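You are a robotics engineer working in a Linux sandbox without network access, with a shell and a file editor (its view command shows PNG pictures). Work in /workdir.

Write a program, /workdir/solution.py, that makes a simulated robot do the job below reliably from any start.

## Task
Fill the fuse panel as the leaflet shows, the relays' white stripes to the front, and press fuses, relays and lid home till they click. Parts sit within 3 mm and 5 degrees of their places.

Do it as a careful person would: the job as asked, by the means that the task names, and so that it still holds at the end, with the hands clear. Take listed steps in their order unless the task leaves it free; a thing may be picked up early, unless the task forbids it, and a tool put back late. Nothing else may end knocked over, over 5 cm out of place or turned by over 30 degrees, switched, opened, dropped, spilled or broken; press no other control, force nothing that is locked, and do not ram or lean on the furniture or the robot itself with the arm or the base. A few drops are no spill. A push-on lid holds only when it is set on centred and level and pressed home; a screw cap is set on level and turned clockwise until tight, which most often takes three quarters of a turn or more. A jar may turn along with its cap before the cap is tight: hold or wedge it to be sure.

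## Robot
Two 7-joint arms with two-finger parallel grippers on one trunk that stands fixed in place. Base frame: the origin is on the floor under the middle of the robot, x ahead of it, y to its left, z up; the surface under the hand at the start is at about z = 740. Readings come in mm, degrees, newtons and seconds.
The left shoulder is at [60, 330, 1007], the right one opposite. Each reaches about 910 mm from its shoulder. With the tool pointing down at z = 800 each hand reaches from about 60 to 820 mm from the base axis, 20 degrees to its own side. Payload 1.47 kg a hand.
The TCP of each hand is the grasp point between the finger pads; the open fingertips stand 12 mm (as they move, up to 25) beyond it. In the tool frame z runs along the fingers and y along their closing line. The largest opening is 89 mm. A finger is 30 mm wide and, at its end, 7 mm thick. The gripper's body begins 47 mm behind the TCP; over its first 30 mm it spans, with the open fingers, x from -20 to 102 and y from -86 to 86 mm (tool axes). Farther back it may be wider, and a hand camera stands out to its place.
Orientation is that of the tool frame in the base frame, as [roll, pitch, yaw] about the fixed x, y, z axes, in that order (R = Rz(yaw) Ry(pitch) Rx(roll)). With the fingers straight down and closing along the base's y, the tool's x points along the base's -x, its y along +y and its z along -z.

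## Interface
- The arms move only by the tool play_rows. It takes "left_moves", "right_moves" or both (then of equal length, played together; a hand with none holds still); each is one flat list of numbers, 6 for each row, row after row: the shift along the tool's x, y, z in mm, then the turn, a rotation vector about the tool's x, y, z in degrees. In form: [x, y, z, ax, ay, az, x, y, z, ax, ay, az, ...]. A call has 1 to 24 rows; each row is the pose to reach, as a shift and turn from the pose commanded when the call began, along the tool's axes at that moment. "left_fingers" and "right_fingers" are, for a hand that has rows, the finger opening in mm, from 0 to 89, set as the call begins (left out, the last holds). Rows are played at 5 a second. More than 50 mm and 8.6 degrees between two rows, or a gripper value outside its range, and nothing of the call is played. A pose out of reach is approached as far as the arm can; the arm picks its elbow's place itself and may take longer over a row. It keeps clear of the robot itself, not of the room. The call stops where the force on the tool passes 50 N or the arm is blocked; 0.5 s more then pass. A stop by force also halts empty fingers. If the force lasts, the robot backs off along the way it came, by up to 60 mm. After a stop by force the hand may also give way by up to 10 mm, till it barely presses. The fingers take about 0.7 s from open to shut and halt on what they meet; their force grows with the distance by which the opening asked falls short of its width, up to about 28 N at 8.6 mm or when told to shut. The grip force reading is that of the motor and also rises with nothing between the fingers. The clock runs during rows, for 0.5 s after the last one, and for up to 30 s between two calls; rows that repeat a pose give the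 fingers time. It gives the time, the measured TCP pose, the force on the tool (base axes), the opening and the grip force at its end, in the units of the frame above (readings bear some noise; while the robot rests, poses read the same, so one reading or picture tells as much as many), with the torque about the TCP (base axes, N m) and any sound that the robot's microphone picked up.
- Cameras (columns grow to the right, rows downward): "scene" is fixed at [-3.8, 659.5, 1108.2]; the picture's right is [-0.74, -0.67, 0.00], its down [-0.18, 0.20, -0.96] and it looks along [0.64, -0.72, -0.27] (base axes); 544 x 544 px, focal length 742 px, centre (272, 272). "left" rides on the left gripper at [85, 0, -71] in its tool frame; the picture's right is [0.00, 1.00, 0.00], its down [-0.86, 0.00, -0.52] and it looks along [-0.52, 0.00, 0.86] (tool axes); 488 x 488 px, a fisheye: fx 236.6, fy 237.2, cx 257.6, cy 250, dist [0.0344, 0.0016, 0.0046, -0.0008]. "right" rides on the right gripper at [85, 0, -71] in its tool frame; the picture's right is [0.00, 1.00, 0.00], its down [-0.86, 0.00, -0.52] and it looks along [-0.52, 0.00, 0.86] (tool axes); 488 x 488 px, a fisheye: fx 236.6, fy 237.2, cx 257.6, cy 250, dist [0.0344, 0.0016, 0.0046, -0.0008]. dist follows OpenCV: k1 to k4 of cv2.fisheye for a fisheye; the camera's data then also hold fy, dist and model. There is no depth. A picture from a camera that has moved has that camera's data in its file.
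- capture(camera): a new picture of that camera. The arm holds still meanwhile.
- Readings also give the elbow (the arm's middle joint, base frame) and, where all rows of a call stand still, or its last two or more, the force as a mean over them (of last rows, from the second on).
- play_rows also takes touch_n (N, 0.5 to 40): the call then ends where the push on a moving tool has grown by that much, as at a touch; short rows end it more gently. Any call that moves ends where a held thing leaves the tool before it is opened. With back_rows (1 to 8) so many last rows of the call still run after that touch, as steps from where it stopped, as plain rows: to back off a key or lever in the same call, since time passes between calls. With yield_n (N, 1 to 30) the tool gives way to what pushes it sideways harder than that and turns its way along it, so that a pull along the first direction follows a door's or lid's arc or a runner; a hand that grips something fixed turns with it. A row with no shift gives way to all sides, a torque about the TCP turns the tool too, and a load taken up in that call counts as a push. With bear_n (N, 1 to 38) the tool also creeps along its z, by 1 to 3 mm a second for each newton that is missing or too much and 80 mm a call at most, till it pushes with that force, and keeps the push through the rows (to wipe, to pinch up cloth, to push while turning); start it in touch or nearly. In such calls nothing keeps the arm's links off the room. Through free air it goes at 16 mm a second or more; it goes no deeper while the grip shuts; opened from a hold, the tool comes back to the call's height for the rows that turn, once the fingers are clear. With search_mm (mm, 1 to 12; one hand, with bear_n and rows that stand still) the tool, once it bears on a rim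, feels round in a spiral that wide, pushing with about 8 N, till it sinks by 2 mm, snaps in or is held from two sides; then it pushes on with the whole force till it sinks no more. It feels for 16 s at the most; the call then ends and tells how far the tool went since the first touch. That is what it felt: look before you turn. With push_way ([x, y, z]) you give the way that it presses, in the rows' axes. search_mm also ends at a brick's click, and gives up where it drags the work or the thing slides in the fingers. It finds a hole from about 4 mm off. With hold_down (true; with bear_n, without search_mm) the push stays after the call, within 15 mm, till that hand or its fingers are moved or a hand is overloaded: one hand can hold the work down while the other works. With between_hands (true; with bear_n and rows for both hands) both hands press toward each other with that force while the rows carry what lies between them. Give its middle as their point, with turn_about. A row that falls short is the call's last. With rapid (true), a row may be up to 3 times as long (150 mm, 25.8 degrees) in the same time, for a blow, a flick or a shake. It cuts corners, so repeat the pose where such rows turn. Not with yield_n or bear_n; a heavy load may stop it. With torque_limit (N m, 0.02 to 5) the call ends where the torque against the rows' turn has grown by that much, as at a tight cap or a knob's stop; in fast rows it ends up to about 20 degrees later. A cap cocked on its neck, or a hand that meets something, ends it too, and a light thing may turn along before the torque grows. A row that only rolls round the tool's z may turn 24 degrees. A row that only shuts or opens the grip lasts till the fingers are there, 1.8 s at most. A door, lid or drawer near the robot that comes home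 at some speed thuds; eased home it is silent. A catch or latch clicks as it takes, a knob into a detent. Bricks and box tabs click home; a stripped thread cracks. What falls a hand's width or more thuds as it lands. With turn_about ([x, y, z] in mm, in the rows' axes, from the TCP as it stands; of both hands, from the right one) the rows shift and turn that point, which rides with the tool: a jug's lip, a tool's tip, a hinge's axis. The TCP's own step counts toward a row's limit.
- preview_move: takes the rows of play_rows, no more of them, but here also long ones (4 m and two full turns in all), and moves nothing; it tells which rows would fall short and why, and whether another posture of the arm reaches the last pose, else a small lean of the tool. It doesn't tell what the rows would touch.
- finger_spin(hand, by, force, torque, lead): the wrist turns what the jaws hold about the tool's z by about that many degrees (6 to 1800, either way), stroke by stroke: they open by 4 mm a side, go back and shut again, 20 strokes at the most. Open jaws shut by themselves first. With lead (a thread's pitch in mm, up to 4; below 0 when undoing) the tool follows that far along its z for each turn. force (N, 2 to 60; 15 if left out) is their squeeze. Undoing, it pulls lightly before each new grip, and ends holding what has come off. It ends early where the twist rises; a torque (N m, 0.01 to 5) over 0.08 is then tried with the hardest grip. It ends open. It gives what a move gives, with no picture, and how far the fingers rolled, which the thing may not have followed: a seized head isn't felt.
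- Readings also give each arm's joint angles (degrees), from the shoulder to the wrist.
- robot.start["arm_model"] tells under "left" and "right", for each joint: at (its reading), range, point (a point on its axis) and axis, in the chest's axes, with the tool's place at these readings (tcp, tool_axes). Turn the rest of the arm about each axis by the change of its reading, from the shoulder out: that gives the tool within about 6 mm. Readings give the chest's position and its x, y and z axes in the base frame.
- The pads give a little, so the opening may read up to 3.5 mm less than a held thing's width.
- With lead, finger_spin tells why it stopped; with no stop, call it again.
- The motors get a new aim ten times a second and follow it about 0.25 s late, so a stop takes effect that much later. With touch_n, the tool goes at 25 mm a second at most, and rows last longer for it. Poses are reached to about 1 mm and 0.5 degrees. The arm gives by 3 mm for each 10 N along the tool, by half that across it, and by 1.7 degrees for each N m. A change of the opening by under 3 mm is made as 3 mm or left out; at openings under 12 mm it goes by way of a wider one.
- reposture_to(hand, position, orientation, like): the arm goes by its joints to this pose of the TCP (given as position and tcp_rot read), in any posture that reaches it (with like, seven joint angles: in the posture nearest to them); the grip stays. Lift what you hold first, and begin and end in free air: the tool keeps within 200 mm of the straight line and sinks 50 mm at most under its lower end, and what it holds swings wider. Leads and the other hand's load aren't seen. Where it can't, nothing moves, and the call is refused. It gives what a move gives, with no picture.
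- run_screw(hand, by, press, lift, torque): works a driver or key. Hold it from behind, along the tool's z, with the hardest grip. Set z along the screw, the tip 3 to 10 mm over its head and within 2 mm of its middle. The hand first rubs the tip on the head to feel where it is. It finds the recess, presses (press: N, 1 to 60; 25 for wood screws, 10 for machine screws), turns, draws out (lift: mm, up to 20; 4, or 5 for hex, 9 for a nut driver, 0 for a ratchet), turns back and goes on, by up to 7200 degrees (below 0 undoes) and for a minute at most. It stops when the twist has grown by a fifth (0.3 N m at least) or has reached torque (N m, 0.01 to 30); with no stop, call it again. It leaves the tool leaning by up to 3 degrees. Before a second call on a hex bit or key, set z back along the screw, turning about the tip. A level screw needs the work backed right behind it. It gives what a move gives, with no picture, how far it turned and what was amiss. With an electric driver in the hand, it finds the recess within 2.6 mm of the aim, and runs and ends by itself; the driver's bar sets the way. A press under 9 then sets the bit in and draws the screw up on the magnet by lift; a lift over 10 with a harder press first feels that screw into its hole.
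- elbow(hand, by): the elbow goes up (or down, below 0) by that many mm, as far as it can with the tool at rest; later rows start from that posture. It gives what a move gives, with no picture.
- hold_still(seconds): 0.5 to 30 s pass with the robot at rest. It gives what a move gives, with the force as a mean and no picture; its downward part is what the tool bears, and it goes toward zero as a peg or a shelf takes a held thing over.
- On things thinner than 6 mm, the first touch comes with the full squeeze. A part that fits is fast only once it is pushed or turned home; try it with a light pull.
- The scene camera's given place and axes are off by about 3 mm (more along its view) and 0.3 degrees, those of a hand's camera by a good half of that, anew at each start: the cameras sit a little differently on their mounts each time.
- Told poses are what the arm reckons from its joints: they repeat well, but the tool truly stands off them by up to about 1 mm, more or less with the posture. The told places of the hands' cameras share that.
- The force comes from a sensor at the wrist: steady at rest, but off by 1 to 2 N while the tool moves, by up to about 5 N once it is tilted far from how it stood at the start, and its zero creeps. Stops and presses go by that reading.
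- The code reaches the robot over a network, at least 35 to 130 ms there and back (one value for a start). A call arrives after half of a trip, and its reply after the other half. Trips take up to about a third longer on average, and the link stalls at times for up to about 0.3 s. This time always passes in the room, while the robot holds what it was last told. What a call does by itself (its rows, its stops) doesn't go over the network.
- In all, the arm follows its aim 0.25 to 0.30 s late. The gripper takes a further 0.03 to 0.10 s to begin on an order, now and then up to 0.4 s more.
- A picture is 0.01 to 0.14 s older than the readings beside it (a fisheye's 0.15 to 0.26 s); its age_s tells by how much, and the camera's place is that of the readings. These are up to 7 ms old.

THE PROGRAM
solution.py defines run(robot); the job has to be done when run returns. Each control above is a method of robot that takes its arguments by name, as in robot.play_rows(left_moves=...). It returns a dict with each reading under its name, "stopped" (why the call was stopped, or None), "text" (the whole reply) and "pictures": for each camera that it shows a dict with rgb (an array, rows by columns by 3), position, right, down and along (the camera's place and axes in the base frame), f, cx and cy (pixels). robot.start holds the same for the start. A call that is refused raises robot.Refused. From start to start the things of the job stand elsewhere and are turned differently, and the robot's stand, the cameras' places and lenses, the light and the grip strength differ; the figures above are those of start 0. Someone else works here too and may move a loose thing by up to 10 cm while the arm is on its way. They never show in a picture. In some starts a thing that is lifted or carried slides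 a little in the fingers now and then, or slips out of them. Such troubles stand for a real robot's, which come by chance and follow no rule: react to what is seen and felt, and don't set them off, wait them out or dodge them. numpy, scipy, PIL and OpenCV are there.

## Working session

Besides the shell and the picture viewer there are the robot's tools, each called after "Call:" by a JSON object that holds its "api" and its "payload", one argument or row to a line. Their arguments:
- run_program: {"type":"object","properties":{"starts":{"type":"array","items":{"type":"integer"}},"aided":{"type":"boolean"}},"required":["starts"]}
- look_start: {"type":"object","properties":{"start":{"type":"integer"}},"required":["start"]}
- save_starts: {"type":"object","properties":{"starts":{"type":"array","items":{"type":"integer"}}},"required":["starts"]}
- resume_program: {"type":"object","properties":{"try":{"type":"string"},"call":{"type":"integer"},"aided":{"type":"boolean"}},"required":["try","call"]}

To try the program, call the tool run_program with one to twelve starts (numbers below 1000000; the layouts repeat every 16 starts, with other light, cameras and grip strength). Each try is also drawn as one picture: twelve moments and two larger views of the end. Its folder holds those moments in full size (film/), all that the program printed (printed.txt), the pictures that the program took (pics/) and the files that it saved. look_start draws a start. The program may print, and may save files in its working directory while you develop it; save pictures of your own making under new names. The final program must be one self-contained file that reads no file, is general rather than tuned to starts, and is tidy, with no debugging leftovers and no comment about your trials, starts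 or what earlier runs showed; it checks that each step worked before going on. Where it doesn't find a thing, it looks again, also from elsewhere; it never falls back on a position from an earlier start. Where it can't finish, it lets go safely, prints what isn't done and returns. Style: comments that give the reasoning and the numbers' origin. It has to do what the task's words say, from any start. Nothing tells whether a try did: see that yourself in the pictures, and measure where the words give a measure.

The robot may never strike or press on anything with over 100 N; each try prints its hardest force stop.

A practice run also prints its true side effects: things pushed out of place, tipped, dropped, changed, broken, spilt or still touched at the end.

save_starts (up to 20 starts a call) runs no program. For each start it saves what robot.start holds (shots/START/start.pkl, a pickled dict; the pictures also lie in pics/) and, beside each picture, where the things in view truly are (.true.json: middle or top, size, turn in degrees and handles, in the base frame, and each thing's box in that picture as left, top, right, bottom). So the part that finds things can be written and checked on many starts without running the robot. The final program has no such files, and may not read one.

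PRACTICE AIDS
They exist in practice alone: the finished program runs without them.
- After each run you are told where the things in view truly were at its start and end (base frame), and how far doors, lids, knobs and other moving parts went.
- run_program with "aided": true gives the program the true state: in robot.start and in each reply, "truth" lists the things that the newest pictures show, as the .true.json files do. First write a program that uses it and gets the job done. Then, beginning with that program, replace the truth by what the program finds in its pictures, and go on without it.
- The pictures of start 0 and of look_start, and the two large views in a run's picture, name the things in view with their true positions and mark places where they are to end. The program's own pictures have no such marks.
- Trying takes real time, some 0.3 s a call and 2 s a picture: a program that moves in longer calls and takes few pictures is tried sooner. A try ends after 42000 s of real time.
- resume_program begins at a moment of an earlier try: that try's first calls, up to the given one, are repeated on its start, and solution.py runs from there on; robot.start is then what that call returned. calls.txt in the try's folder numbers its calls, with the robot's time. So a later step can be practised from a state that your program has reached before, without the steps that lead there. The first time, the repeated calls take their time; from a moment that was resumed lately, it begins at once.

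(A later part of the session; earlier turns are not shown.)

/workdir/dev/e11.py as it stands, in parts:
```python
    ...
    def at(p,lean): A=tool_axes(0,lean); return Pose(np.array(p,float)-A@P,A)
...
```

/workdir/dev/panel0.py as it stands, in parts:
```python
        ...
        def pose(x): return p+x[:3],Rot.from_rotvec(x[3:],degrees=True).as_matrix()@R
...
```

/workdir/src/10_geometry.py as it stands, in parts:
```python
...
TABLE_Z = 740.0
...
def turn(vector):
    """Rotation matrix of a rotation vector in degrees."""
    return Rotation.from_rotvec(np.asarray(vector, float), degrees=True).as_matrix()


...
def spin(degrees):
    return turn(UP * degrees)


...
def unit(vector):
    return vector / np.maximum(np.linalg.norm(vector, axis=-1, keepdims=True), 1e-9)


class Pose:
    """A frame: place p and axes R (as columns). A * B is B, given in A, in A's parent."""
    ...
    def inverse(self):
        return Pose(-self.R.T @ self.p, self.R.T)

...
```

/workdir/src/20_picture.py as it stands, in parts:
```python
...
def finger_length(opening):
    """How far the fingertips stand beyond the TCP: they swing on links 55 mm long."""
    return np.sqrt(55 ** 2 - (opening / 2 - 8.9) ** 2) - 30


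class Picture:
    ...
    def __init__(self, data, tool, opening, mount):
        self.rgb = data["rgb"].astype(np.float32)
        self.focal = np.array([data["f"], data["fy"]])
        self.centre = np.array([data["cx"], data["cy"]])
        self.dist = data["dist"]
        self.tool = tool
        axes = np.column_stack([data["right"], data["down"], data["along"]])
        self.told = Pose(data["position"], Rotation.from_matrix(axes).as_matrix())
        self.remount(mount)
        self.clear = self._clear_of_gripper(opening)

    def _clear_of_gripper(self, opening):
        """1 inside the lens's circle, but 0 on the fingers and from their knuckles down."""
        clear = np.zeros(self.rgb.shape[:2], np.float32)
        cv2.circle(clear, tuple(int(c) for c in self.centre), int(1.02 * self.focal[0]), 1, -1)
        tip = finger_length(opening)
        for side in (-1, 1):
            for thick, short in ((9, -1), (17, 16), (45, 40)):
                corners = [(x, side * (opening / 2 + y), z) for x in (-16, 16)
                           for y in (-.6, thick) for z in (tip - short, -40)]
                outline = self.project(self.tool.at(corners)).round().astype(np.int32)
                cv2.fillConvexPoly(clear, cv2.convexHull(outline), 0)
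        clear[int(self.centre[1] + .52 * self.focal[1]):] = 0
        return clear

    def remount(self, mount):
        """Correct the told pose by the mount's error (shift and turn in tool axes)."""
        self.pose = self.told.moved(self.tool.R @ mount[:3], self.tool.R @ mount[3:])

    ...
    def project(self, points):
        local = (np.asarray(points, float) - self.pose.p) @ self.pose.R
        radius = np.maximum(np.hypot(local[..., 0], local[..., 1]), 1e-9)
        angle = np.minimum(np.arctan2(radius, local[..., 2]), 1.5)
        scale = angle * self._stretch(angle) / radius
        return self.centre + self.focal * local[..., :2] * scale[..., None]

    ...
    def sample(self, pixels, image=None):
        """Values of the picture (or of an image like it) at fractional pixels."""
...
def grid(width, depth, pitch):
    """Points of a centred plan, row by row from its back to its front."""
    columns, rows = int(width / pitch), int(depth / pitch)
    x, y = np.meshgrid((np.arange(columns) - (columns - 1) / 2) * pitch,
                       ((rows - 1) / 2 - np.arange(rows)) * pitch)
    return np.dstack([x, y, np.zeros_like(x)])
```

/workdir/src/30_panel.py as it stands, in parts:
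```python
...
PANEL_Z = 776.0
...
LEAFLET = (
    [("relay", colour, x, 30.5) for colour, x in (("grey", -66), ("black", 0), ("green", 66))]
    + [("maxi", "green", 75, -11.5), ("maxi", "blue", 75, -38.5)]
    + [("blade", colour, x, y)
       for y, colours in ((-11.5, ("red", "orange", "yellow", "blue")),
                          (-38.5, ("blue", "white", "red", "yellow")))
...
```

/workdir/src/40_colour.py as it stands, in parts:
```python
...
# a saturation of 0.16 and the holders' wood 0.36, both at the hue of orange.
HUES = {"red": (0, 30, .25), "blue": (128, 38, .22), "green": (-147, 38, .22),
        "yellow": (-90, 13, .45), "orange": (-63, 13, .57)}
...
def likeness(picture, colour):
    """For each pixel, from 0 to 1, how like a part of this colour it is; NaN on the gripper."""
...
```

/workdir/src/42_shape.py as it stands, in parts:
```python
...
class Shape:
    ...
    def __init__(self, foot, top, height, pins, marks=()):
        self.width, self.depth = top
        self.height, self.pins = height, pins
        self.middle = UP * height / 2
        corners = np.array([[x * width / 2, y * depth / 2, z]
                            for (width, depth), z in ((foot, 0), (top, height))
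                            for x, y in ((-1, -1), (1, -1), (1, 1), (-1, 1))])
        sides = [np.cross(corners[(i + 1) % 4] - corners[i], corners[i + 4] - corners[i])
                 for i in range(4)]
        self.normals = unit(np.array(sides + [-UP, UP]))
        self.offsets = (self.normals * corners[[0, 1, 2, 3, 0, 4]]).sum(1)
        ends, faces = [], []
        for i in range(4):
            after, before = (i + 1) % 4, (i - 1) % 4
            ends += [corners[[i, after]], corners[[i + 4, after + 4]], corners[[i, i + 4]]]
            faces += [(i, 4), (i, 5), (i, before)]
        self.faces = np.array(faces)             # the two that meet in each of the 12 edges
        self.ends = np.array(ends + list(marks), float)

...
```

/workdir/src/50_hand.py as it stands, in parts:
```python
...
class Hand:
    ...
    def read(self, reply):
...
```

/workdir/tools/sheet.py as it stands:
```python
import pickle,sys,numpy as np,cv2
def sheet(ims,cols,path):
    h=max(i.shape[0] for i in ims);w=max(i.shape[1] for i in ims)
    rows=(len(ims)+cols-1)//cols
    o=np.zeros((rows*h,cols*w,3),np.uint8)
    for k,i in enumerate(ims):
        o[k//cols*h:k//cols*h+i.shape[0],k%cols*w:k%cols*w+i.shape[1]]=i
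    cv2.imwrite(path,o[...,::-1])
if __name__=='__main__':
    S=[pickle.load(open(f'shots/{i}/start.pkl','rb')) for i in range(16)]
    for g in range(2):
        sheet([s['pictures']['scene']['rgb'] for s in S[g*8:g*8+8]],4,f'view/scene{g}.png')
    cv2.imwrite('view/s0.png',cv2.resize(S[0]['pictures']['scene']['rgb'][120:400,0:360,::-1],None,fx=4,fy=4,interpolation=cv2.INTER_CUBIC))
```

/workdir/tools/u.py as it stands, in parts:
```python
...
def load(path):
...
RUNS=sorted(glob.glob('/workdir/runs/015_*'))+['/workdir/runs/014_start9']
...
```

View /workdir/view/a.png

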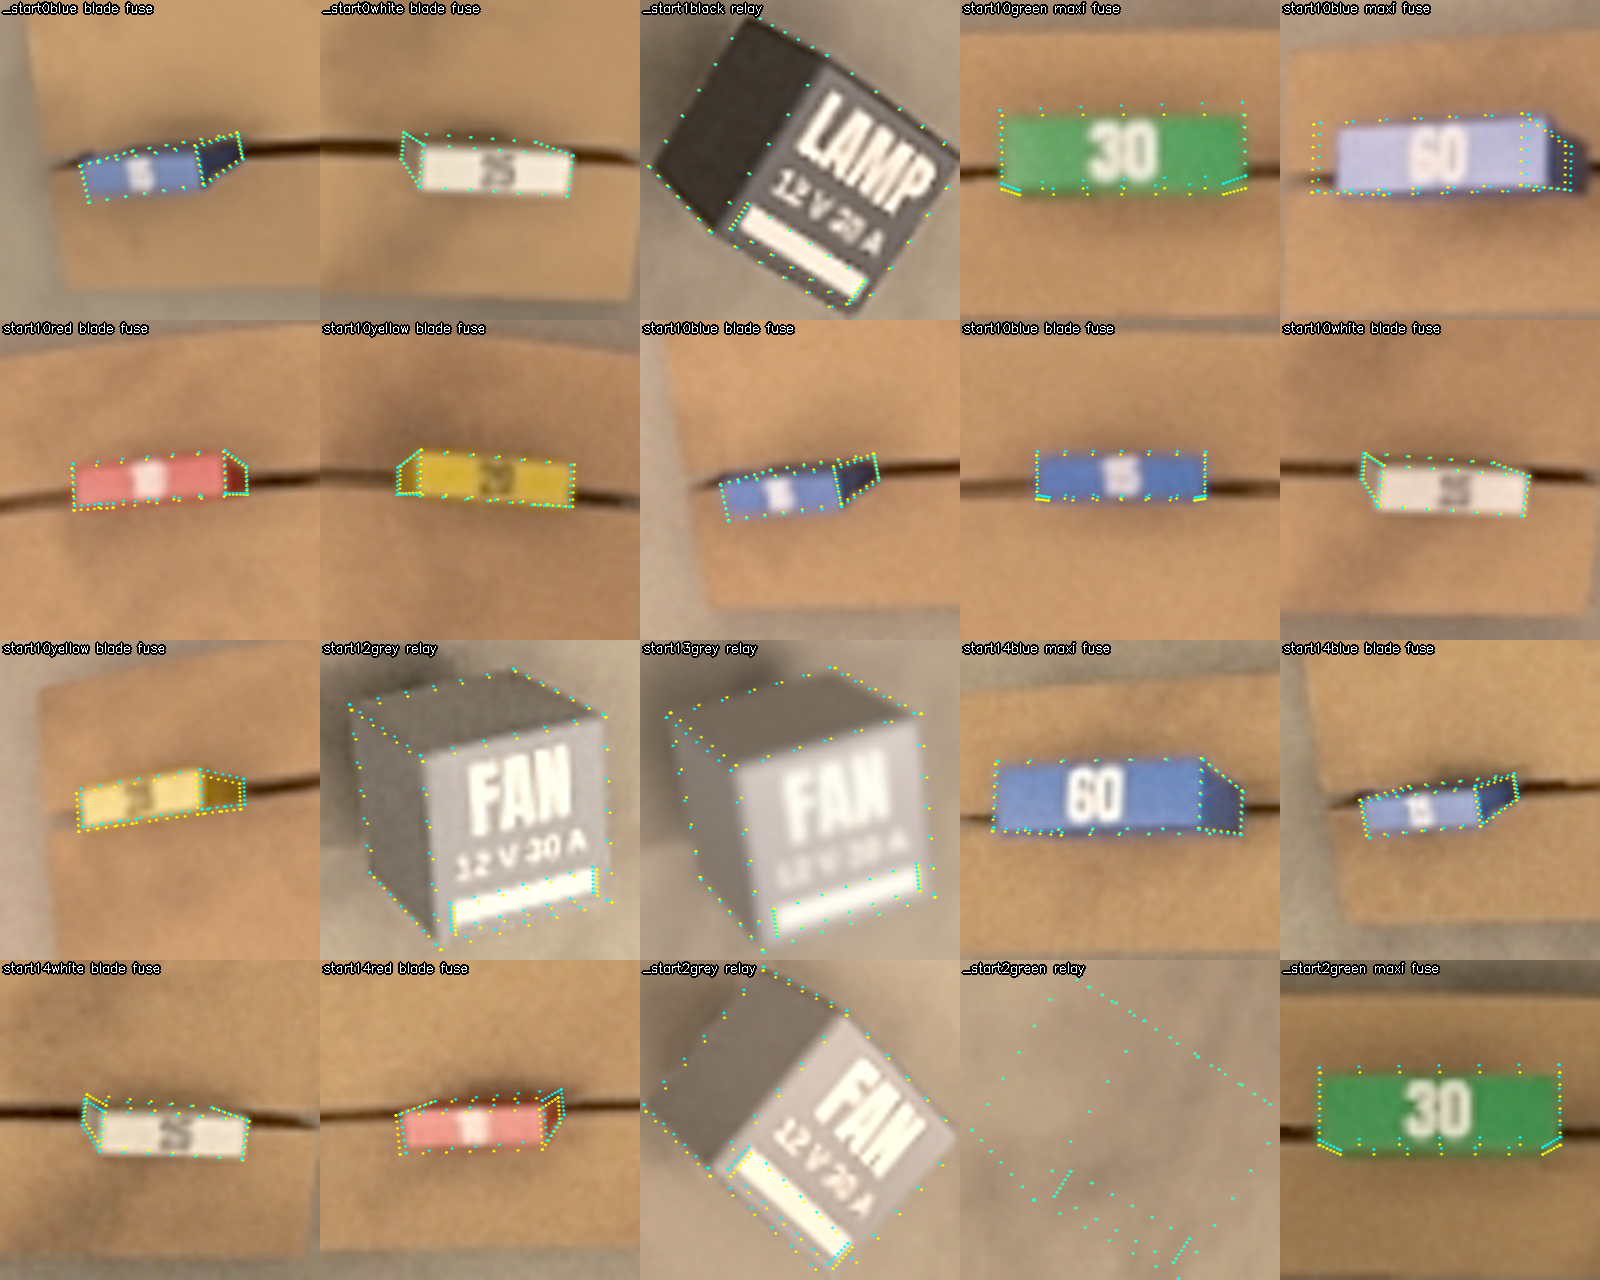

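```bash
cd /workdir; for f in e2 e3 e6 e8 e9 e10 e11; do echo "#### $f"; cat dev/$f.py; done; cat > tools/lf.py <<'E'
import json,glob,numpy as np
for i in range(16):
    T={}
    for f in glob.glob(f'/workdir/shots/{i}/**/*.true.json',recursive=True):
        j=json.load(open(f)); j=j if isinstance(j,list) else j.get('things',j)
        for t in j: T[t['name']]=t
    g=lambda n:(T[n]['centre'][:2],T[n]['yaw']) if n in T else None
    print(i,[g(n) for n in ('leaflet','long fuse holder','short fuse holder','panel lid')],[n for n in T if not any(k in n for k in('fuse','relay','lid','leaflet'))])
E
python3 tools/lf.py
```

```text
#### e2
def run(robot):
    robot=Guard(robot,300,400)
    R=Hand(robot,'right'); R.mount=np.array([0.12,-0.11,-0.98,0.06,-0.09,-0.03]); rec=Rec(robot,R)
    panel=Pose([639.32,-31.28,776],spin(-90.16))
    part=Pose([468,-312,778],spin(-98))   # top
    G=Pose([0,-2,4],tool_axes(90,10))     # tool in part
    R.move((part*G).moved(UP*90),50); rec.shot(R,'pre90')
    R.move((part*G).moved(UP*40)); rec.shot(R,'pre40')
    R.move(part*G); rec.shot(R,'pre0'); R.grip(0); print('w',R.width,fm(R.force),extra(R)); rec.shot(R,'grip')
    G=part.inverse()*R.pose
    R.move(R.pose.moved(UP*70)); rec.shot(R,'held'); print(rec.tr('grey relay'))
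    home=panel*Pose([-66,30.5,26])
    R.move((home*G).moved(UP*70)); 
    R.move((home*G).moved(UP*20)); p=rec.shot(R,'over'); print(rec.tr('grey relay'),fm(home.p)); f=fit_panel(p,panel); print(f and (fm(f.p),f.yaw))
    F0=R.force.copy()
    for k in range(24):
        F=R.force-F0
        R.play([R.pose.moved([.25*F[0],.3*F[1],-1.5-F[2]/3.3*0])]); print(fm(R.pose.p-(home*G).p),'F',fm(R.force-F0),extra(R))
        if R.force[2]-F0[2]>8: break
    rec.shot(R,'end')
#### e3
def run(robot):
    robot=Guard(robot,300,400)
    R=Hand(robot,'right'); rec=Rec(robot,R)
    P0=R.pose; print(fm(P0.p)); F0=R.force.copy()
    z0=P0.p[2]-20.3
    for dx,dy in [(-3,0),(-2,0),(-1.5,0),(-1,0),(-.5,0),(0,0),(1,0),(2,0),(-1,-2),(-1,-1),(-1,1),(-1,2)]:
        g=Pose(P0.p+[dx,dy,-5],P0.R)
        R.move(g); R.move(g); a=R.pose.p-P0.p
        out=''
        for k,d in enumerate(([0,0,-2.5],[0,0,-1.5],[-.3,-.1,-2],[-.4,-.2,-2],[-.4,-.2,-2])):
            R.play([R.pose.moved(d)]); out+=' | %.1f %.1f'%(R.pose.p[2]-z0,R.force[2]-F0[2])
        print(fm(a[:2]),'>',fm((R.pose.p-P0.p)[:2]),out,fm(R.force[:2]),extra(R))
        R.play([R.pose.moved([1.1,.5,12])]*2)
#### e6
def run(robot):
    robot=Guard(robot,300,400)
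    R=Hand(robot,'right'); rec=Rec(robot,R); R.mount=np.array([0.12,-0.11,-0.98,0.06,-0.09,-0.03])
    def say(t): rec.shot(R,t); print(t,fm(R.pose.p),'q',fm(R.joints,0),'w',R.width,'F',fm(R.force),extra(R),rec.tr('black relay'))
    def scene(t):
        d=robot.capture(camera='scene')['pictures']['scene']; cv2.imwrite(t+'.png',d['rgb'][...,::-1])
    def at(c,h,lean): 
        A=tool_axes(h,lean); return Pose(np.array(c,float)-21*A[:,2],A)
    R.move(R.pose.moved(UP*60))
    s=np.array([463.5,-378.5,754.])
    g=at(s,-90,-30); R.move(g.moved(UP*60));  R.move(g); say('at'); scene('s1'); R.grip(0); say('grip'); R.move(g.moved(UP*90))
    s[2]=740+38-13.5; s[1]=-420; g=at(s,-90,60); R.move(g.moved(UP*90)); say('turned')
    R.move(g.moved(UP*5)); say('low'); scene('s2'); F=R.force[2]
    for k in range(10):
        R.play([R.pose.moved(-UP*1)]); print(fm(R.pose.p),fm(R.force))
        if R.force[2]>F+1.5: break
    say('set');R.grip(46); say('open'); R.move(R.pose.moved(UP*70)); say('up')
    R.move(R.view(s,np.array([0,0,170.]))); say('view')
#### e8
def run(robot):
    robot=Guard(robot,300,400)
    R=Hand(robot,'right'); L=Hand(robot,'left'); rec=Rec(robot,L); L.mount=np.array([-0.66,1.07,3.07,0.01,-0.21,0])
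    def say(t,n): rec.shot(L,t); print(t,fm(L.pose.p),'q',fm(L.joints,0),'w',L.width,'F',fm(L.force),extra(L),rec.tr(n))
    R.move(Pose([450,-380,950],tool_axes(0,10)))
    panel=Pose([639.04,-30.94,776],spin(-90.06))
    for n,c,lean,v in (('green maxi fuse',[696,168.3],10,-11.5),('blue maxi fuse',[728,219.2],42,-38.5)):
        part=Pose([*c,760],spin(-122)); A=tool_axes(90,lean)
        s=np.sin(np.radians(lean)); co=np.cos(np.radians(lean))
        tip=np.array([0,15*co-(12 if lean<20 else 7),4+15*s])
        G=Pose(tip-24.7*A[:,2],A)
        L.move((part*G).moved(UP*90),42);L.move((part*G).moved(UP*35)); say('pre',n); L.move(part*G); say('at',n); L.grip(0); G=part.inverse()*L.pose; G.p[0]=0
        L.move(L.pose.moved(UP*25),step=10); L.move(L.pose.moved(UP*50)); say('up',n)
        L.move(Pose([520,40,880],L.pose.R)); say('bare',n)
        home=panel*Pose([75,v,0]); P0=home*G
        L.move(P0.moved(UP*70)); L.move(P0.moved(UP*18)); L.move(P0.moved(UP*18)); say('low',n)
        F0=L.force.copy(); c=np.zeros(3)
        for k in range(30):
            F=L.force-F0; d=np.array([.25*F[0],.3*F[1],-2.5]); c+=d
            L.play([L.pose.moved(d)]); print(fm(L.pose.p-P0.p),'F',fm(L.force-F0),extra(L))
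            if L.force[2]-F0[2]>38 or 'heard' in L.text: break
            if L.force[2]-F0[2]>9 and L.pose.p[2]-P0.p[2]>11: break
        say('end',n)
        if 'heard' not in L.text: return
        for k in range(6):
            F=L.force-F0
            if F[2]<3: break
            L.play([L.pose.moved([.25*F[0]+.2*F[2]*.6,.3*F[1]-.1*F[2]*.6,F[2]*.6])]); print('un',fm(L.force-F0))
        L.grip(42); L.move(L.pose.moved(UP*70))
#### e9
def run(robot):
    robot=Guard(robot,300,400)
    L=Hand(robot,'left'); rec=Rec(robot,L); L.mount=np.array([-0.66,1.07,3.07,0.01,-0.21,0])
    def say(t,n): rec.shot(L,t); print(t,fm(L.pose.p),'q',fm(L.joints,0),'w',L.width,'F',fm(L.force),extra(L),rec.tr(n))
    panel=Pose([639.04,-30.94,776],spin(-90.06))
    for n,c,lean,v in (('blue maxi fuse',[728,219.2],42,-38.5),):
        L.move(L.pose.moved(UP*20),42)
        part=Pose([*c,760],spin(-122)); A=tool_axes(90,lean)
        s=np.sin(np.radians(lean)); co=np.cos(np.radians(lean))
        tip=np.array([0,15*co-(12 if lean<20 else 7),4+15*s])
        G=Pose(tip-24.7*A[:,2],A)
        L.move((part*G).moved(UP*90),42);L.move((part*G).moved(UP*35)); say('pre',n); L.move(part*G); say('at',n); L.grip(0); G=part.inverse()*L.pose; G.p[0]=0
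        L.move(L.pose.moved(UP*25),step=10); L.move(L.pose.moved(UP*50)); say('up',n)
        L.move(Pose([520,40,880],L.pose.R)); say('bare',n)
        home=panel*Pose([75,v,0]); P0=home*G
        L.move(P0.moved(UP*70)); L.move(P0.moved(UP*18)); L.move(P0.moved(UP*18)); say('low',n)
        F0=L.force.copy(); c=np.zeros(3)
        for k in range(30):
            F=L.force-F0; d=np.array([.25*F[0],.3*F[1],-2.5]); c+=d
            L.play([L.pose.moved(d)]); print(fm(L.pose.p-P0.p),'F',fm(L.force-F0),extra(L))
            if L.force[2]-F0[2]>38 or 'heard' in L.text: break
            if L.force[2]-F0[2]>9 and L.pose.p[2]-P0.p[2]>11.5: break
        say('end',n)
        if 'heard' not in L.text: return
        for k in range(6):
            F=L.force-F0
            if F[2]<3: break
            L.play([L.pose.moved([.25*F[0]+.2*F[2]*.6,.3*F[1]-.1*F[2]*.6,F[2]*.6])]); print('un',fm(L.force-F0))
        L.grip(42); L.move(L.pose.moved(UP*70))
    L.move(L.view(np.array([556,2,744.]),np.array([0,0,150.])),0); say('lying','green maxi fuse')
#### e10
def run(robot):
    robot=Guard(robot,300,400)
    L=Hand(robot,'left'); rec=Rec(robot,L); L.mount=np.array([-0.66,1.07,3.07,0.01,-0.21,0])
    def say(t): print(t,robot.last['time_s'],fm(L.pose.p),'q',fm(L.joints,0),'elb',robot.last['left_elbow'],extra(L))
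    L.move(Pose([520,30,930],tool_axes(0,10))); say('moved')
    L.read(robot.elbow(hand='left',by=300)); say('elbow')
    eul=lambda P: [float(a) for a in Rotation.from_matrix(P.R).as_euler('xyz',degrees=True)]
    _,cam,out=L.split(L.pose)
    L.read(robot.reposture_to(hand='left',position=list(map(float,L.pose.p)),orientation=eul(L.pose),like=[-out,20,0,110,0,45,cam-out])); say('repost')
    for p in ([700,200,850],[480,300,830],[650,-100,830]):
        L.move(Pose(p,tool_axes(-20,30))); say('m')
        L.read(robot.elbow(hand='left',by=300)); say('elbow')
    L.move(L.view(np.array([645,-112,780.]),np.array([0,0,150.])),0); rec.shot(L,'lying')
#### e11
def run(robot):
    robot=Guard(robot,300,400)
    L=Hand(robot,'left'); R=Hand(robot,'right'); rec=Rec(robot,R); R.mount=np.array([0.12,-0.11,-0.98,0.06,-0.09,-0.03])
    def say(t): rec.shot(R,t); print(t,fm(R.pose.p),'q',fm(R.joints,0),'w',R.width,'F',fm(R.force),extra(R),rec.tr('green maxi fuse'))
    L.move(L.pose.moved(UP*80)); L.move(Pose([450,380,980],tool_axes(0,10)))
    P=np.array([-11,0,20.9]); Ln=33
    def at(p,lean): A=tool_axes(0,lean); return Pose(np.array(p,float)-A@P,A)
    g=at([660,-112.5,780.45],0); R.move(g.moved(UP*80),40); R.move(g.moved(UP*5))
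    R.play([R.pose.moved(-UP*k) for k in (2,4,6,8)],touch_n=3); say('touch'); R.play([R.pose.moved(UP*.7)]*2); R.grip(0); say('grip')
    R.move(R.pose.moved(UP*70)); say('up')
    w=684; y=36; s,c=np.sin(np.radians(40)),np.cos(np.radians(40))
    a=np.array([w+Ln*s+4,y,804+Ln*c-5]); b=np.array([w+2,y,804+Ln*c-5+.15*Ln]); e=np.array([w-.5*Ln-3,y,804+Ln*.866])
    R.move(at(a+[0,0,30],50)); R.move(at(a,50)); say('start')
    for p in [a+(b-a)*k/4 for k in (1,2,3,4)]+[b+(e-b)*k/4 for k in (1,2,3,4)]:
        R.play([at(p,50)]*2); say('')
    R.move(at(e+[0,0,30],50)); R.move(at([520,-100,860],20)); say('done')
0 [None, ([548.0, 208.0], -82.0), ([712.0, 194.0], -122.0), ([714.0, -313.0], -92.0)] []
1 [None, ([607.0, 175.0], -61.0), None, ([781.0, -336.0], -109.0)] []
2 [None, ([510.0, 25.0], -118.0), ([784.0, 60.0], -61.0), ([658.0, -505.0], -98.0)] []
3 [None, ([518.0, 189.0], -68.0), None, ([708.0, -272.0], -85.0)] []
4 [None, ([569.0, 168.0], -58.0), None, ([719.0, -295.0], -81.0)] []
5 [None, ([620.0, 202.0], -75.0), None, ([784.0, -288.0], -72.0)] []
6 [None, ([586.0, 185.0], -59.0), None, ([714.0, -343.0], -95.0)] []
7 [None, ([501.0, 241.0], -104.0), ([662.0, 176.0], -127.0), ([652.0, -334.0], -98.0)] []
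8 [None, ([516.0, 138.0], -83.0), ([728.0, 97.0], -76.0), ([699.0, -419.0], -119.0)] []
9 [None, ([616.0, 143.0], -121.0), ([741.0, 192.0], -89.0), ([768.0, -441.0], -106.0)] []
10 [None, ([553.0, 149.0], -81.0), ([683.0, 262.0], -52.0), ([716.0, -285.0], -77.0)] []
11 [None, ([486.0, 114.0], -62.0), None, ([692.0, -354.0], -82.0)] []
12 [None, ([586.0, 98.0], -114.0), ([805.0, 62.0], -69.0), ([748.0, -508.0], -69.0)] []
13 [None, ([570.0, 169.0], -97.0), None, ([761.0, -362.0], -34.0)] []
14 [None, ([576.0, 258.0], -87.0), None, ([686.0, -327.0], -104.0)] []
15 [None, ([620.0, 263.0], -112.0), None, ([716.0, -316.0], -91.0)] []
```

```bash
cd /workdir; cat > tools/v5.py <<'E'
exec(open('tools/u.py').read())
for r in RUNS:
    d=pickle.load(open(r+'/D.pkl','rb'))
    print(r[-7:],[(t['centre'],t['yaw'],t['size']) for t in d['T'] if t['name']=='leaflet'],d['panel']['right'][0].round(), [(t['name'][:5],t['centre'],t['yaw'],t['tilt']) for t in d['T'] if 'relay' in t['name']])
E
python3 tools/v5.py; python3 - <<'E'
import pickle
s=pickle.load(open('/workdir/shots/0/start.pkl','rb'))
print(s.keys()); print(s['arm_model']['left'])
E
```

```text
_start0 [([908.0, -37.0, 873.0], -92.0, [420.0, 193.0, 265.0])] [639. -31. 776.] [('grey ', [468.0, -312.0, 759.0], -98.0, 0), ('black', [576.0, -398.0, 754.0], 116.0, 90), ('green', [446.0, -157.0, 759.0], -120.0, 0)]
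_start1 [] [691. -80. 776.] [('grey ', [599.0, -334.0, 759.0], -123.0, 0), ('black', [536.0, -332.0, 759.0], -117.0, 0), ('green', [570.0, -230.0, 754.0], -92.0, 90)]
start10 [([996.0, -31.0, 873.0], -73.0, [420.0, 193.0, 265.0])] [690. -30. 776.] [('grey ', [537.0, -191.0, 754.0], 135.0, 90), ('black', [600.0, -285.0, 759.0], -85.0, 0), ('green', [463.0, -126.0, 759.0], -74.0, 0)]
start12 [([1012.0, -272.0, 873.0], -101.0, [420.0, 193.0, 265.0])] [ 690. -180.  776.] [('grey ', [537.0, -422.0, 759.0], -85.0, 0), ('black', [593.0, -501.0, 759.0], -56.0, 0), ('green', [496.0, -337.0, 759.0], -105.0, 0)]
start13 [] [639. -81. 776.] [('grey ', [533.0, -329.0, 759.0], -71.0, 0), ('black', [408.0, -395.0, 759.0], -118.0, 0), ('green', [481.0, -192.0, 754.0], -115.0, 90)]
start14 [([909.0, -11.0, 873.0], -89.0, [420.0, 193.0, 265.0])] [639. -30. 776.] [('grey ', [476.0, -195.0, 759.0], -85.0, 0), ('black', [468.0, -337.0, 759.0], -85.0, 0), ('green', [502.0, -258.0, 754.0], 161.0, 90)]
_start2 [([941.0, -258.0, 873.0], -74.0, [420.0, 193.0, 265.0])] [ 640. -182.  776.] [('grey ', [470.0, -318.0, 759.0], -123.0, 0), ('black', [479.0, -491.0, 754.0], -87.0, 90), ('green', [489.0, -405.0, 759.0], -125.0, 0), ('green', [577.0, -455.0, 754.0], -123.0, 90)]
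_start4 [([984.0, -74.0, 873.0], -106.0, [420.0, 193.0, 265.0])] [691. -30. 776.] [('grey ', [582.0, -183.0, 759.0], -61.0, 0), ('black', [468.0, -255.0, 759.0], -125.0, 0), ('green', [595.0, -285.0, 754.0], 146.0, 90)]
_start5 [] [691. -31. 776.] [('grey ', [531.0, -202.0, 759.0], -85.0, 0), ('black', [650.0, -267.0, 754.0], -148.0, 90), ('green', [608.0, -202.0, 759.0], -89.0, 0), ('grey ', [530.0, -202.0, 759.0], -85.0, 1)]
_start7 [([900.0, -26.0, 873.0], -97.0, [420.0, 193.0, 265.0])] [639. -30. 776.] [('grey ', [432.0, -293.0, 759.0], -121.0, 0), ('black', [473.0, -384.0, 754.0], -116.0, 90), ('green', [489.0, -200.0, 759.0], -79.0, 0)]
_start9 [([1007.0, -254.0, 873.0], -96.0, [420.0, 193.0, 265.0])] [ 690. -129.  776.] [('grey ', [523.0, -346.0, 754.0], 27.0, 90), ('black', [608.0, -476.0, 754.0], -123.0, 90), ('green', [637.0, -342.0, 754.0], 85.0, 90)]
dict_keys(['stopped', 'text', 'time_s', 'left_position', 'left_tcp_rot', 'left_wrist_force', 'left_torque', 'left_width', 'left_grasp_force', 'left_joint angles', 'left_elbow', 'right_position', 'right_tcp_rot', 'right_wrist_force', 'right_torque', 'right_width', 'right_grasp_force', 'right_joint angles', 'right_elbow', 'chest position', 'chest axes', 'pictures', 'arm_model'])
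{'at': [62.47, -25.48, -38.87, 114.77, -15.74, 85.76, -152.35], 'range': [[-175.0, 175.0], [-116.0, 118.0], [-175.0, 175.0], [-3.0, 181.0], [-175.0, 175.0], [-95.0, 178.0], [-175.0, 175.0]], 'point': [[60.0, 330.0, 0.0], [60.0, 330.0, 0.0], [1.7, 441.8, 264.5], [48.0, 424.3, 282.1], [365.3, 282.0, 331.1], [365.3, 282.0, 331.1], [432.6, 246.8, 234.1]], 'axis': [[0.0, 0.0, -1.0], [0.8868, 0.4622, 0.0], [0.1988, -0.3815, -0.9027], [0.4285, 0.8623, -0.27], [-0.8836, 0.4623, 0.0742], [0.4637, 0.886, 0.0005], [0.0, -0.0005, 1.0]], 'slides': [False, False, False, False, False, False, False], 'tcp': [432.6, 246.9, 84.3], 'tool_axes': [[-1.0, -0.0004, 0.0], [-0.0004, 1.0, 0.0005], [0.0, 0.0005, -1.0]]}
```

```bash
cd /workdir; python3 - <<'E'
s=open('src/20_picture.py').read()
a=s.index('    def _clear_of_gripper'); b=s.index('    def remount')
s=s[:a]+'''    def hide(self, corners):
        """Mark what lies behind a convex thing as telling nothing."""
        pixels = self.project(corners).round().astype(np.int32)
        cv2.fillConvexPoly(self.clear, cv2.convexHull(pixels), 0)

'''+s[b:]
s=s.replace('''        self.clear = self._clear_of_gripper(opening)
''','''        self.colours = None                      # set by the hand, which knows the table's

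        # Clear is 1 inside the lens's circle, but 0 on the fingers and below their knuckles.
        self.clear = np.zeros(self.rgb.shape[:2], np.float32)
        cv2.circle(self.clear, tuple(map(int, self.centre)), int(1.02 * self.focal[0]), 1, -1)
        self.clear[int(self.centre[1] + .52 * self.focal[1]):] = 0
        for side in (-1, 1):
            for thick, short in ((9, -1), (17, 16), (30, 40)):
                self.hide(tool.at([(x, side * (opening / 2 + y), z)
                                   for x in (-16, 16) for y in (-.6, thick)
                                   for z in (finger_length(opening) - short, -40)]))
''')
open('src/20_picture.py','w').write(s)
s=open('src/40_colour.py').read()
s=s.replace('"blue": (128, 38, .22), "green": (-147, 38, .22)','"blue": (122, 42, .17), "green": (-147, 38, .2)')
s+='''

def bare(picture):
    """1 where the picture shows the table, in light or in shade."""
    near = (abs(picture.colours - [0, -.01, 0]) < [.07, .08, .6]).all(-1)
    return cv2.medianBlur(near.astype(np.float32), 3) * picture.clear
'''
open('src/40_colour.py','w').write(s)
s=open('src/42_shape.py').read()
s=s.replace("        sides = [np.cross","        self.corners = corners\n        sides = [np.cross")
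open('src/42_shape.py','w').write(s)
E
cat > src/44_find.py <<'E'


# ------------------------------------------------------------------ finding parts

# Heights at which a part may rest: table, long holder, short holder, panel, lid.
FLOORS = (TABLE_Z, 754.0, 760.0, PANEL_Z, 785.0)
HOLDERS = {"blade": 754.0, "maxi": 760.0}
LYING, UPTURNED = turn([90, 0, 0]), turn([180, 0, 0])
WORKPLACE = Pose([610, -110, 0], spin(-90)), 1100, 520     # what the arms can work on
# In a plan: the height at which a part shows best, the radius that it fills, and that of a
# ring which is clear of it.
BLOBS = {"relay": (760, 11, 36), "maxi": (765, 7, 30), "blade": (760, 4, 19), "lid": (785, 50, 150)}


def sightings(pictures, kind, colour, panel, on_panel=False, area=WORKPLACE):
    """Places with a patch of this part's colour and size, the likeliest first."""
    height, inner, outer = BLOBS[kind]
    frame, width, depth = area
    frame = Pose([*frame.p[:2], height], frame.R)
    pitch = max(1.5, inner / 5)
    points = frame.at(grid(width, depth, pitch))
    # The panel's outline, with its feet and a margin for its height.
    over_panel = (abs(panel.inverse().at(points)[..., :2]) < [118, 68]).all(-1)
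    x, y, _ = np.moveaxis(grid(2.4 * outer, 2.4 * outer, pitch), -1, 0)
    disc, ring = np.hypot(x, y) < inner, abs(np.hypot(x, y) - outer) < .15 * outer
    total, weights = 0, 1e-3
    for picture in pictures:
        like = picture.sample(picture.project(points), likeness(picture, colour))
        seen = np.isfinite(like)
        like = np.nan_to_num(like)
        # On the panel only solid patches count: the printed frames are 2.4 mm wide.
        solid = cv2.morphologyEx(like, cv2.MORPH_OPEN, np.ones((4, 4)))
        like = np.where(over_panel, solid * on_panel, like)
        middle, around, shown = (cv2.filter2D(image, -1, kernel / kernel.sum()) for image, kernel
                                 in ((like, disc), (like, ring), (seen.astype(np.float32), disc)))
        # The steepest view of a place counts most.
        weight = unit(picture.pose.p - points)[..., 2] ** 8 * shown ** 4
        total, weights = total + weight * (middle - 1.5 * around), weights + weight
    score = cv2.GaussianBlur(total / weights, (0, 0), .6 * inner / pitch)
    # The leaflet pictures the parts too; it stands 150 mm and more behind the panel's middle.
    behind = panel.inverse().at(points)
    score[(behind[..., 1] > 160) & (abs(behind[..., 0]) < 300)] = 0
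    found = []
    while score.max() > .12 and len(found) < 5:
        found.append(points.reshape(-1, 3)[score.argmax()])
        SC.append(score.max())
        score[np.linalg.norm(points - found[-1], axis=-1) < 1.4 * outer] = 0
    return found
SC=[]
E
cat > tools/v6.py <<'E'
exec(open('tools/u.py').read())
import time
for r in RUNS:
    P,d=load(r); S=[p for p in P if p.tag=='survey']; panel=Pose(*d['panel']['right']); o=r[-7:]
    t0=time.time()
    for kind,colour in sorted({e[:2] for e in LEAFLET})+[('lid','black')]:
        SC.clear(); f=sightings(S,kind,colour,panel)
        T=[t['centre'] for t in d['T'] if (t['name'].startswith(colour+' '+kind) if kind!='lid' else 'lid' in t['name'])]
        dist=[min([np.linalg.norm(x[:2]-t[:2]) for t in T]+[999]) for x in f]
        o+=' %s%s:'%(colour[:3],kind[0])+','.join(('%d'%(s*100)) if q<(15 if kind!='lid' else 50) else '(%d)'%(s*100) for s,q in zip(SC,dist))
    print(o,'%.0fs'%(time.time()-t0))
E
python3 tools/v6.py
```

```text
_start0 blub:(73),43,34 orab:56,(26),(18),(14),(13) redb:63,61 whib:(79),(70),(63),(63),(62) yelb:36,21,(14) blum:63,(22),(19) grem:(77),60 blar:(84),83,(65),(42),(37) grer:78,(40) grer:84,(83),(65),(42),(37) blal:63,(13) 3s
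_start1 blub:(79),50,45 orab:32,(27),(25),(21),(18) redb:62,59 whib:(80),(45),(44),(42),(39) yelb:56,50,(12) blum:73,(29),(26) grem:(95),72 blar:(87),83,(74),(42),(38) grer:84,(50) grer:87,(83),(74),(42),(38) blal:50 2s
start10 blub:(72),45,23 orab:36,(25),(20) redb:61,47 whib:(60),(55),(52),(50),(45) yelb:44,26,(16) blum:56,(25),(12) grem:(76),65 blar:(87),85,(73),(44),(38) grer:74,(44) grer:87,(85),(73),(44),(38) blal:74,(31) 2s
start12 blub:(79),42,34 orab:27,(24),(23),(17),(17) redb:52,52 whib:(78),(71),(63),(62),(61) yelb:56,42,(18) blum:83,(24),(19) grem:84,(66) blar:81,(76),(67),(48),(39) grer:67,(62) grer:(81),76,(67),(48),(39) blal:68 2s
start13 blub:(77),36,26 orab:24,(23),(15),(12) redb:55,53 whib:(75),(73),(57),(55),52 yelb:49,30,(19),(13) blum:63,(20),(13) grem:(88),68 blar:(83),78,(66),(47),(33) grer:84,(46) grer:83,(78),(66),(47),(33) blal:66 2s
start14 blub:(73),39,28 orab:59,(30),(21),(14),(14) redb:52,50 whib:(79),(60),(56),(56),(53) yelb:40,39,(13) blum:54,(22),(15) grem:(93),60 blar:88,(80),(66),(42),(30) grer:86,(39) grer:(88),80,(66),(42),(30) blal:71,(19) 2s
_start2 blub:(77),54,49 orab:78,(29),(22),(20),(16) redb:68,63 whib:(66),(62),(61),(59),(58) yelb:57,33,(19) blum:76,(30),(26) grem:79,(75) blar:(85),71,(65),(48),(46) grer:71,(50) grer:85,(71),(65),(48),(46) blal:75,(26) 2s
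_start4 blub:(81),51,38 orab:(31),(26),22,(12) redb:64,62 whib:(87),(54),(51),(51),(50) yelb:50,47,(14),(13) blum:76,(28),(21) grem:(94),75 blar:(85),83,(72),(39),(37) grer:87,(53) grer:85,(83),(72),(39),(37) blal:66 2s
_start5 blub:(80),40,33 orab:43,(30),(28) redb:59,58 whib:(88),(59),(49),(46),43 yelb:53,43,(23),(18) blum:87,(21),(19) grem:86,(58) blar:90,(85),(68),(46),(43) grer:(64),53 grer:(90),85,(68),(46),(43) blal:52 2s
_start7 blub:(62),54,45 orab:87,(28),(22) redb:77,75 whib:(64),(61),(59),(58),(52) yelb:59,48,(12) blum:55,(31),(24) grem:(65),52 blar:(83),80,(63),(41),(34) grer:72,(34) grer:83,(80),(63),(41),(34) blal:71,(17) 2s
_start9 blub:(79),51,41 orab:(32),27,(26),(19),(18) redb:62,57 whib:(92),(76),(66),(66),(57) yelb:58,42,(16) blum:73,(29),(23) grem:(96),75 blar:(91),86,(67),(48),(33) grer:86,(52) grer:91,(86),(67),(48),(33) blal:63 2s
```

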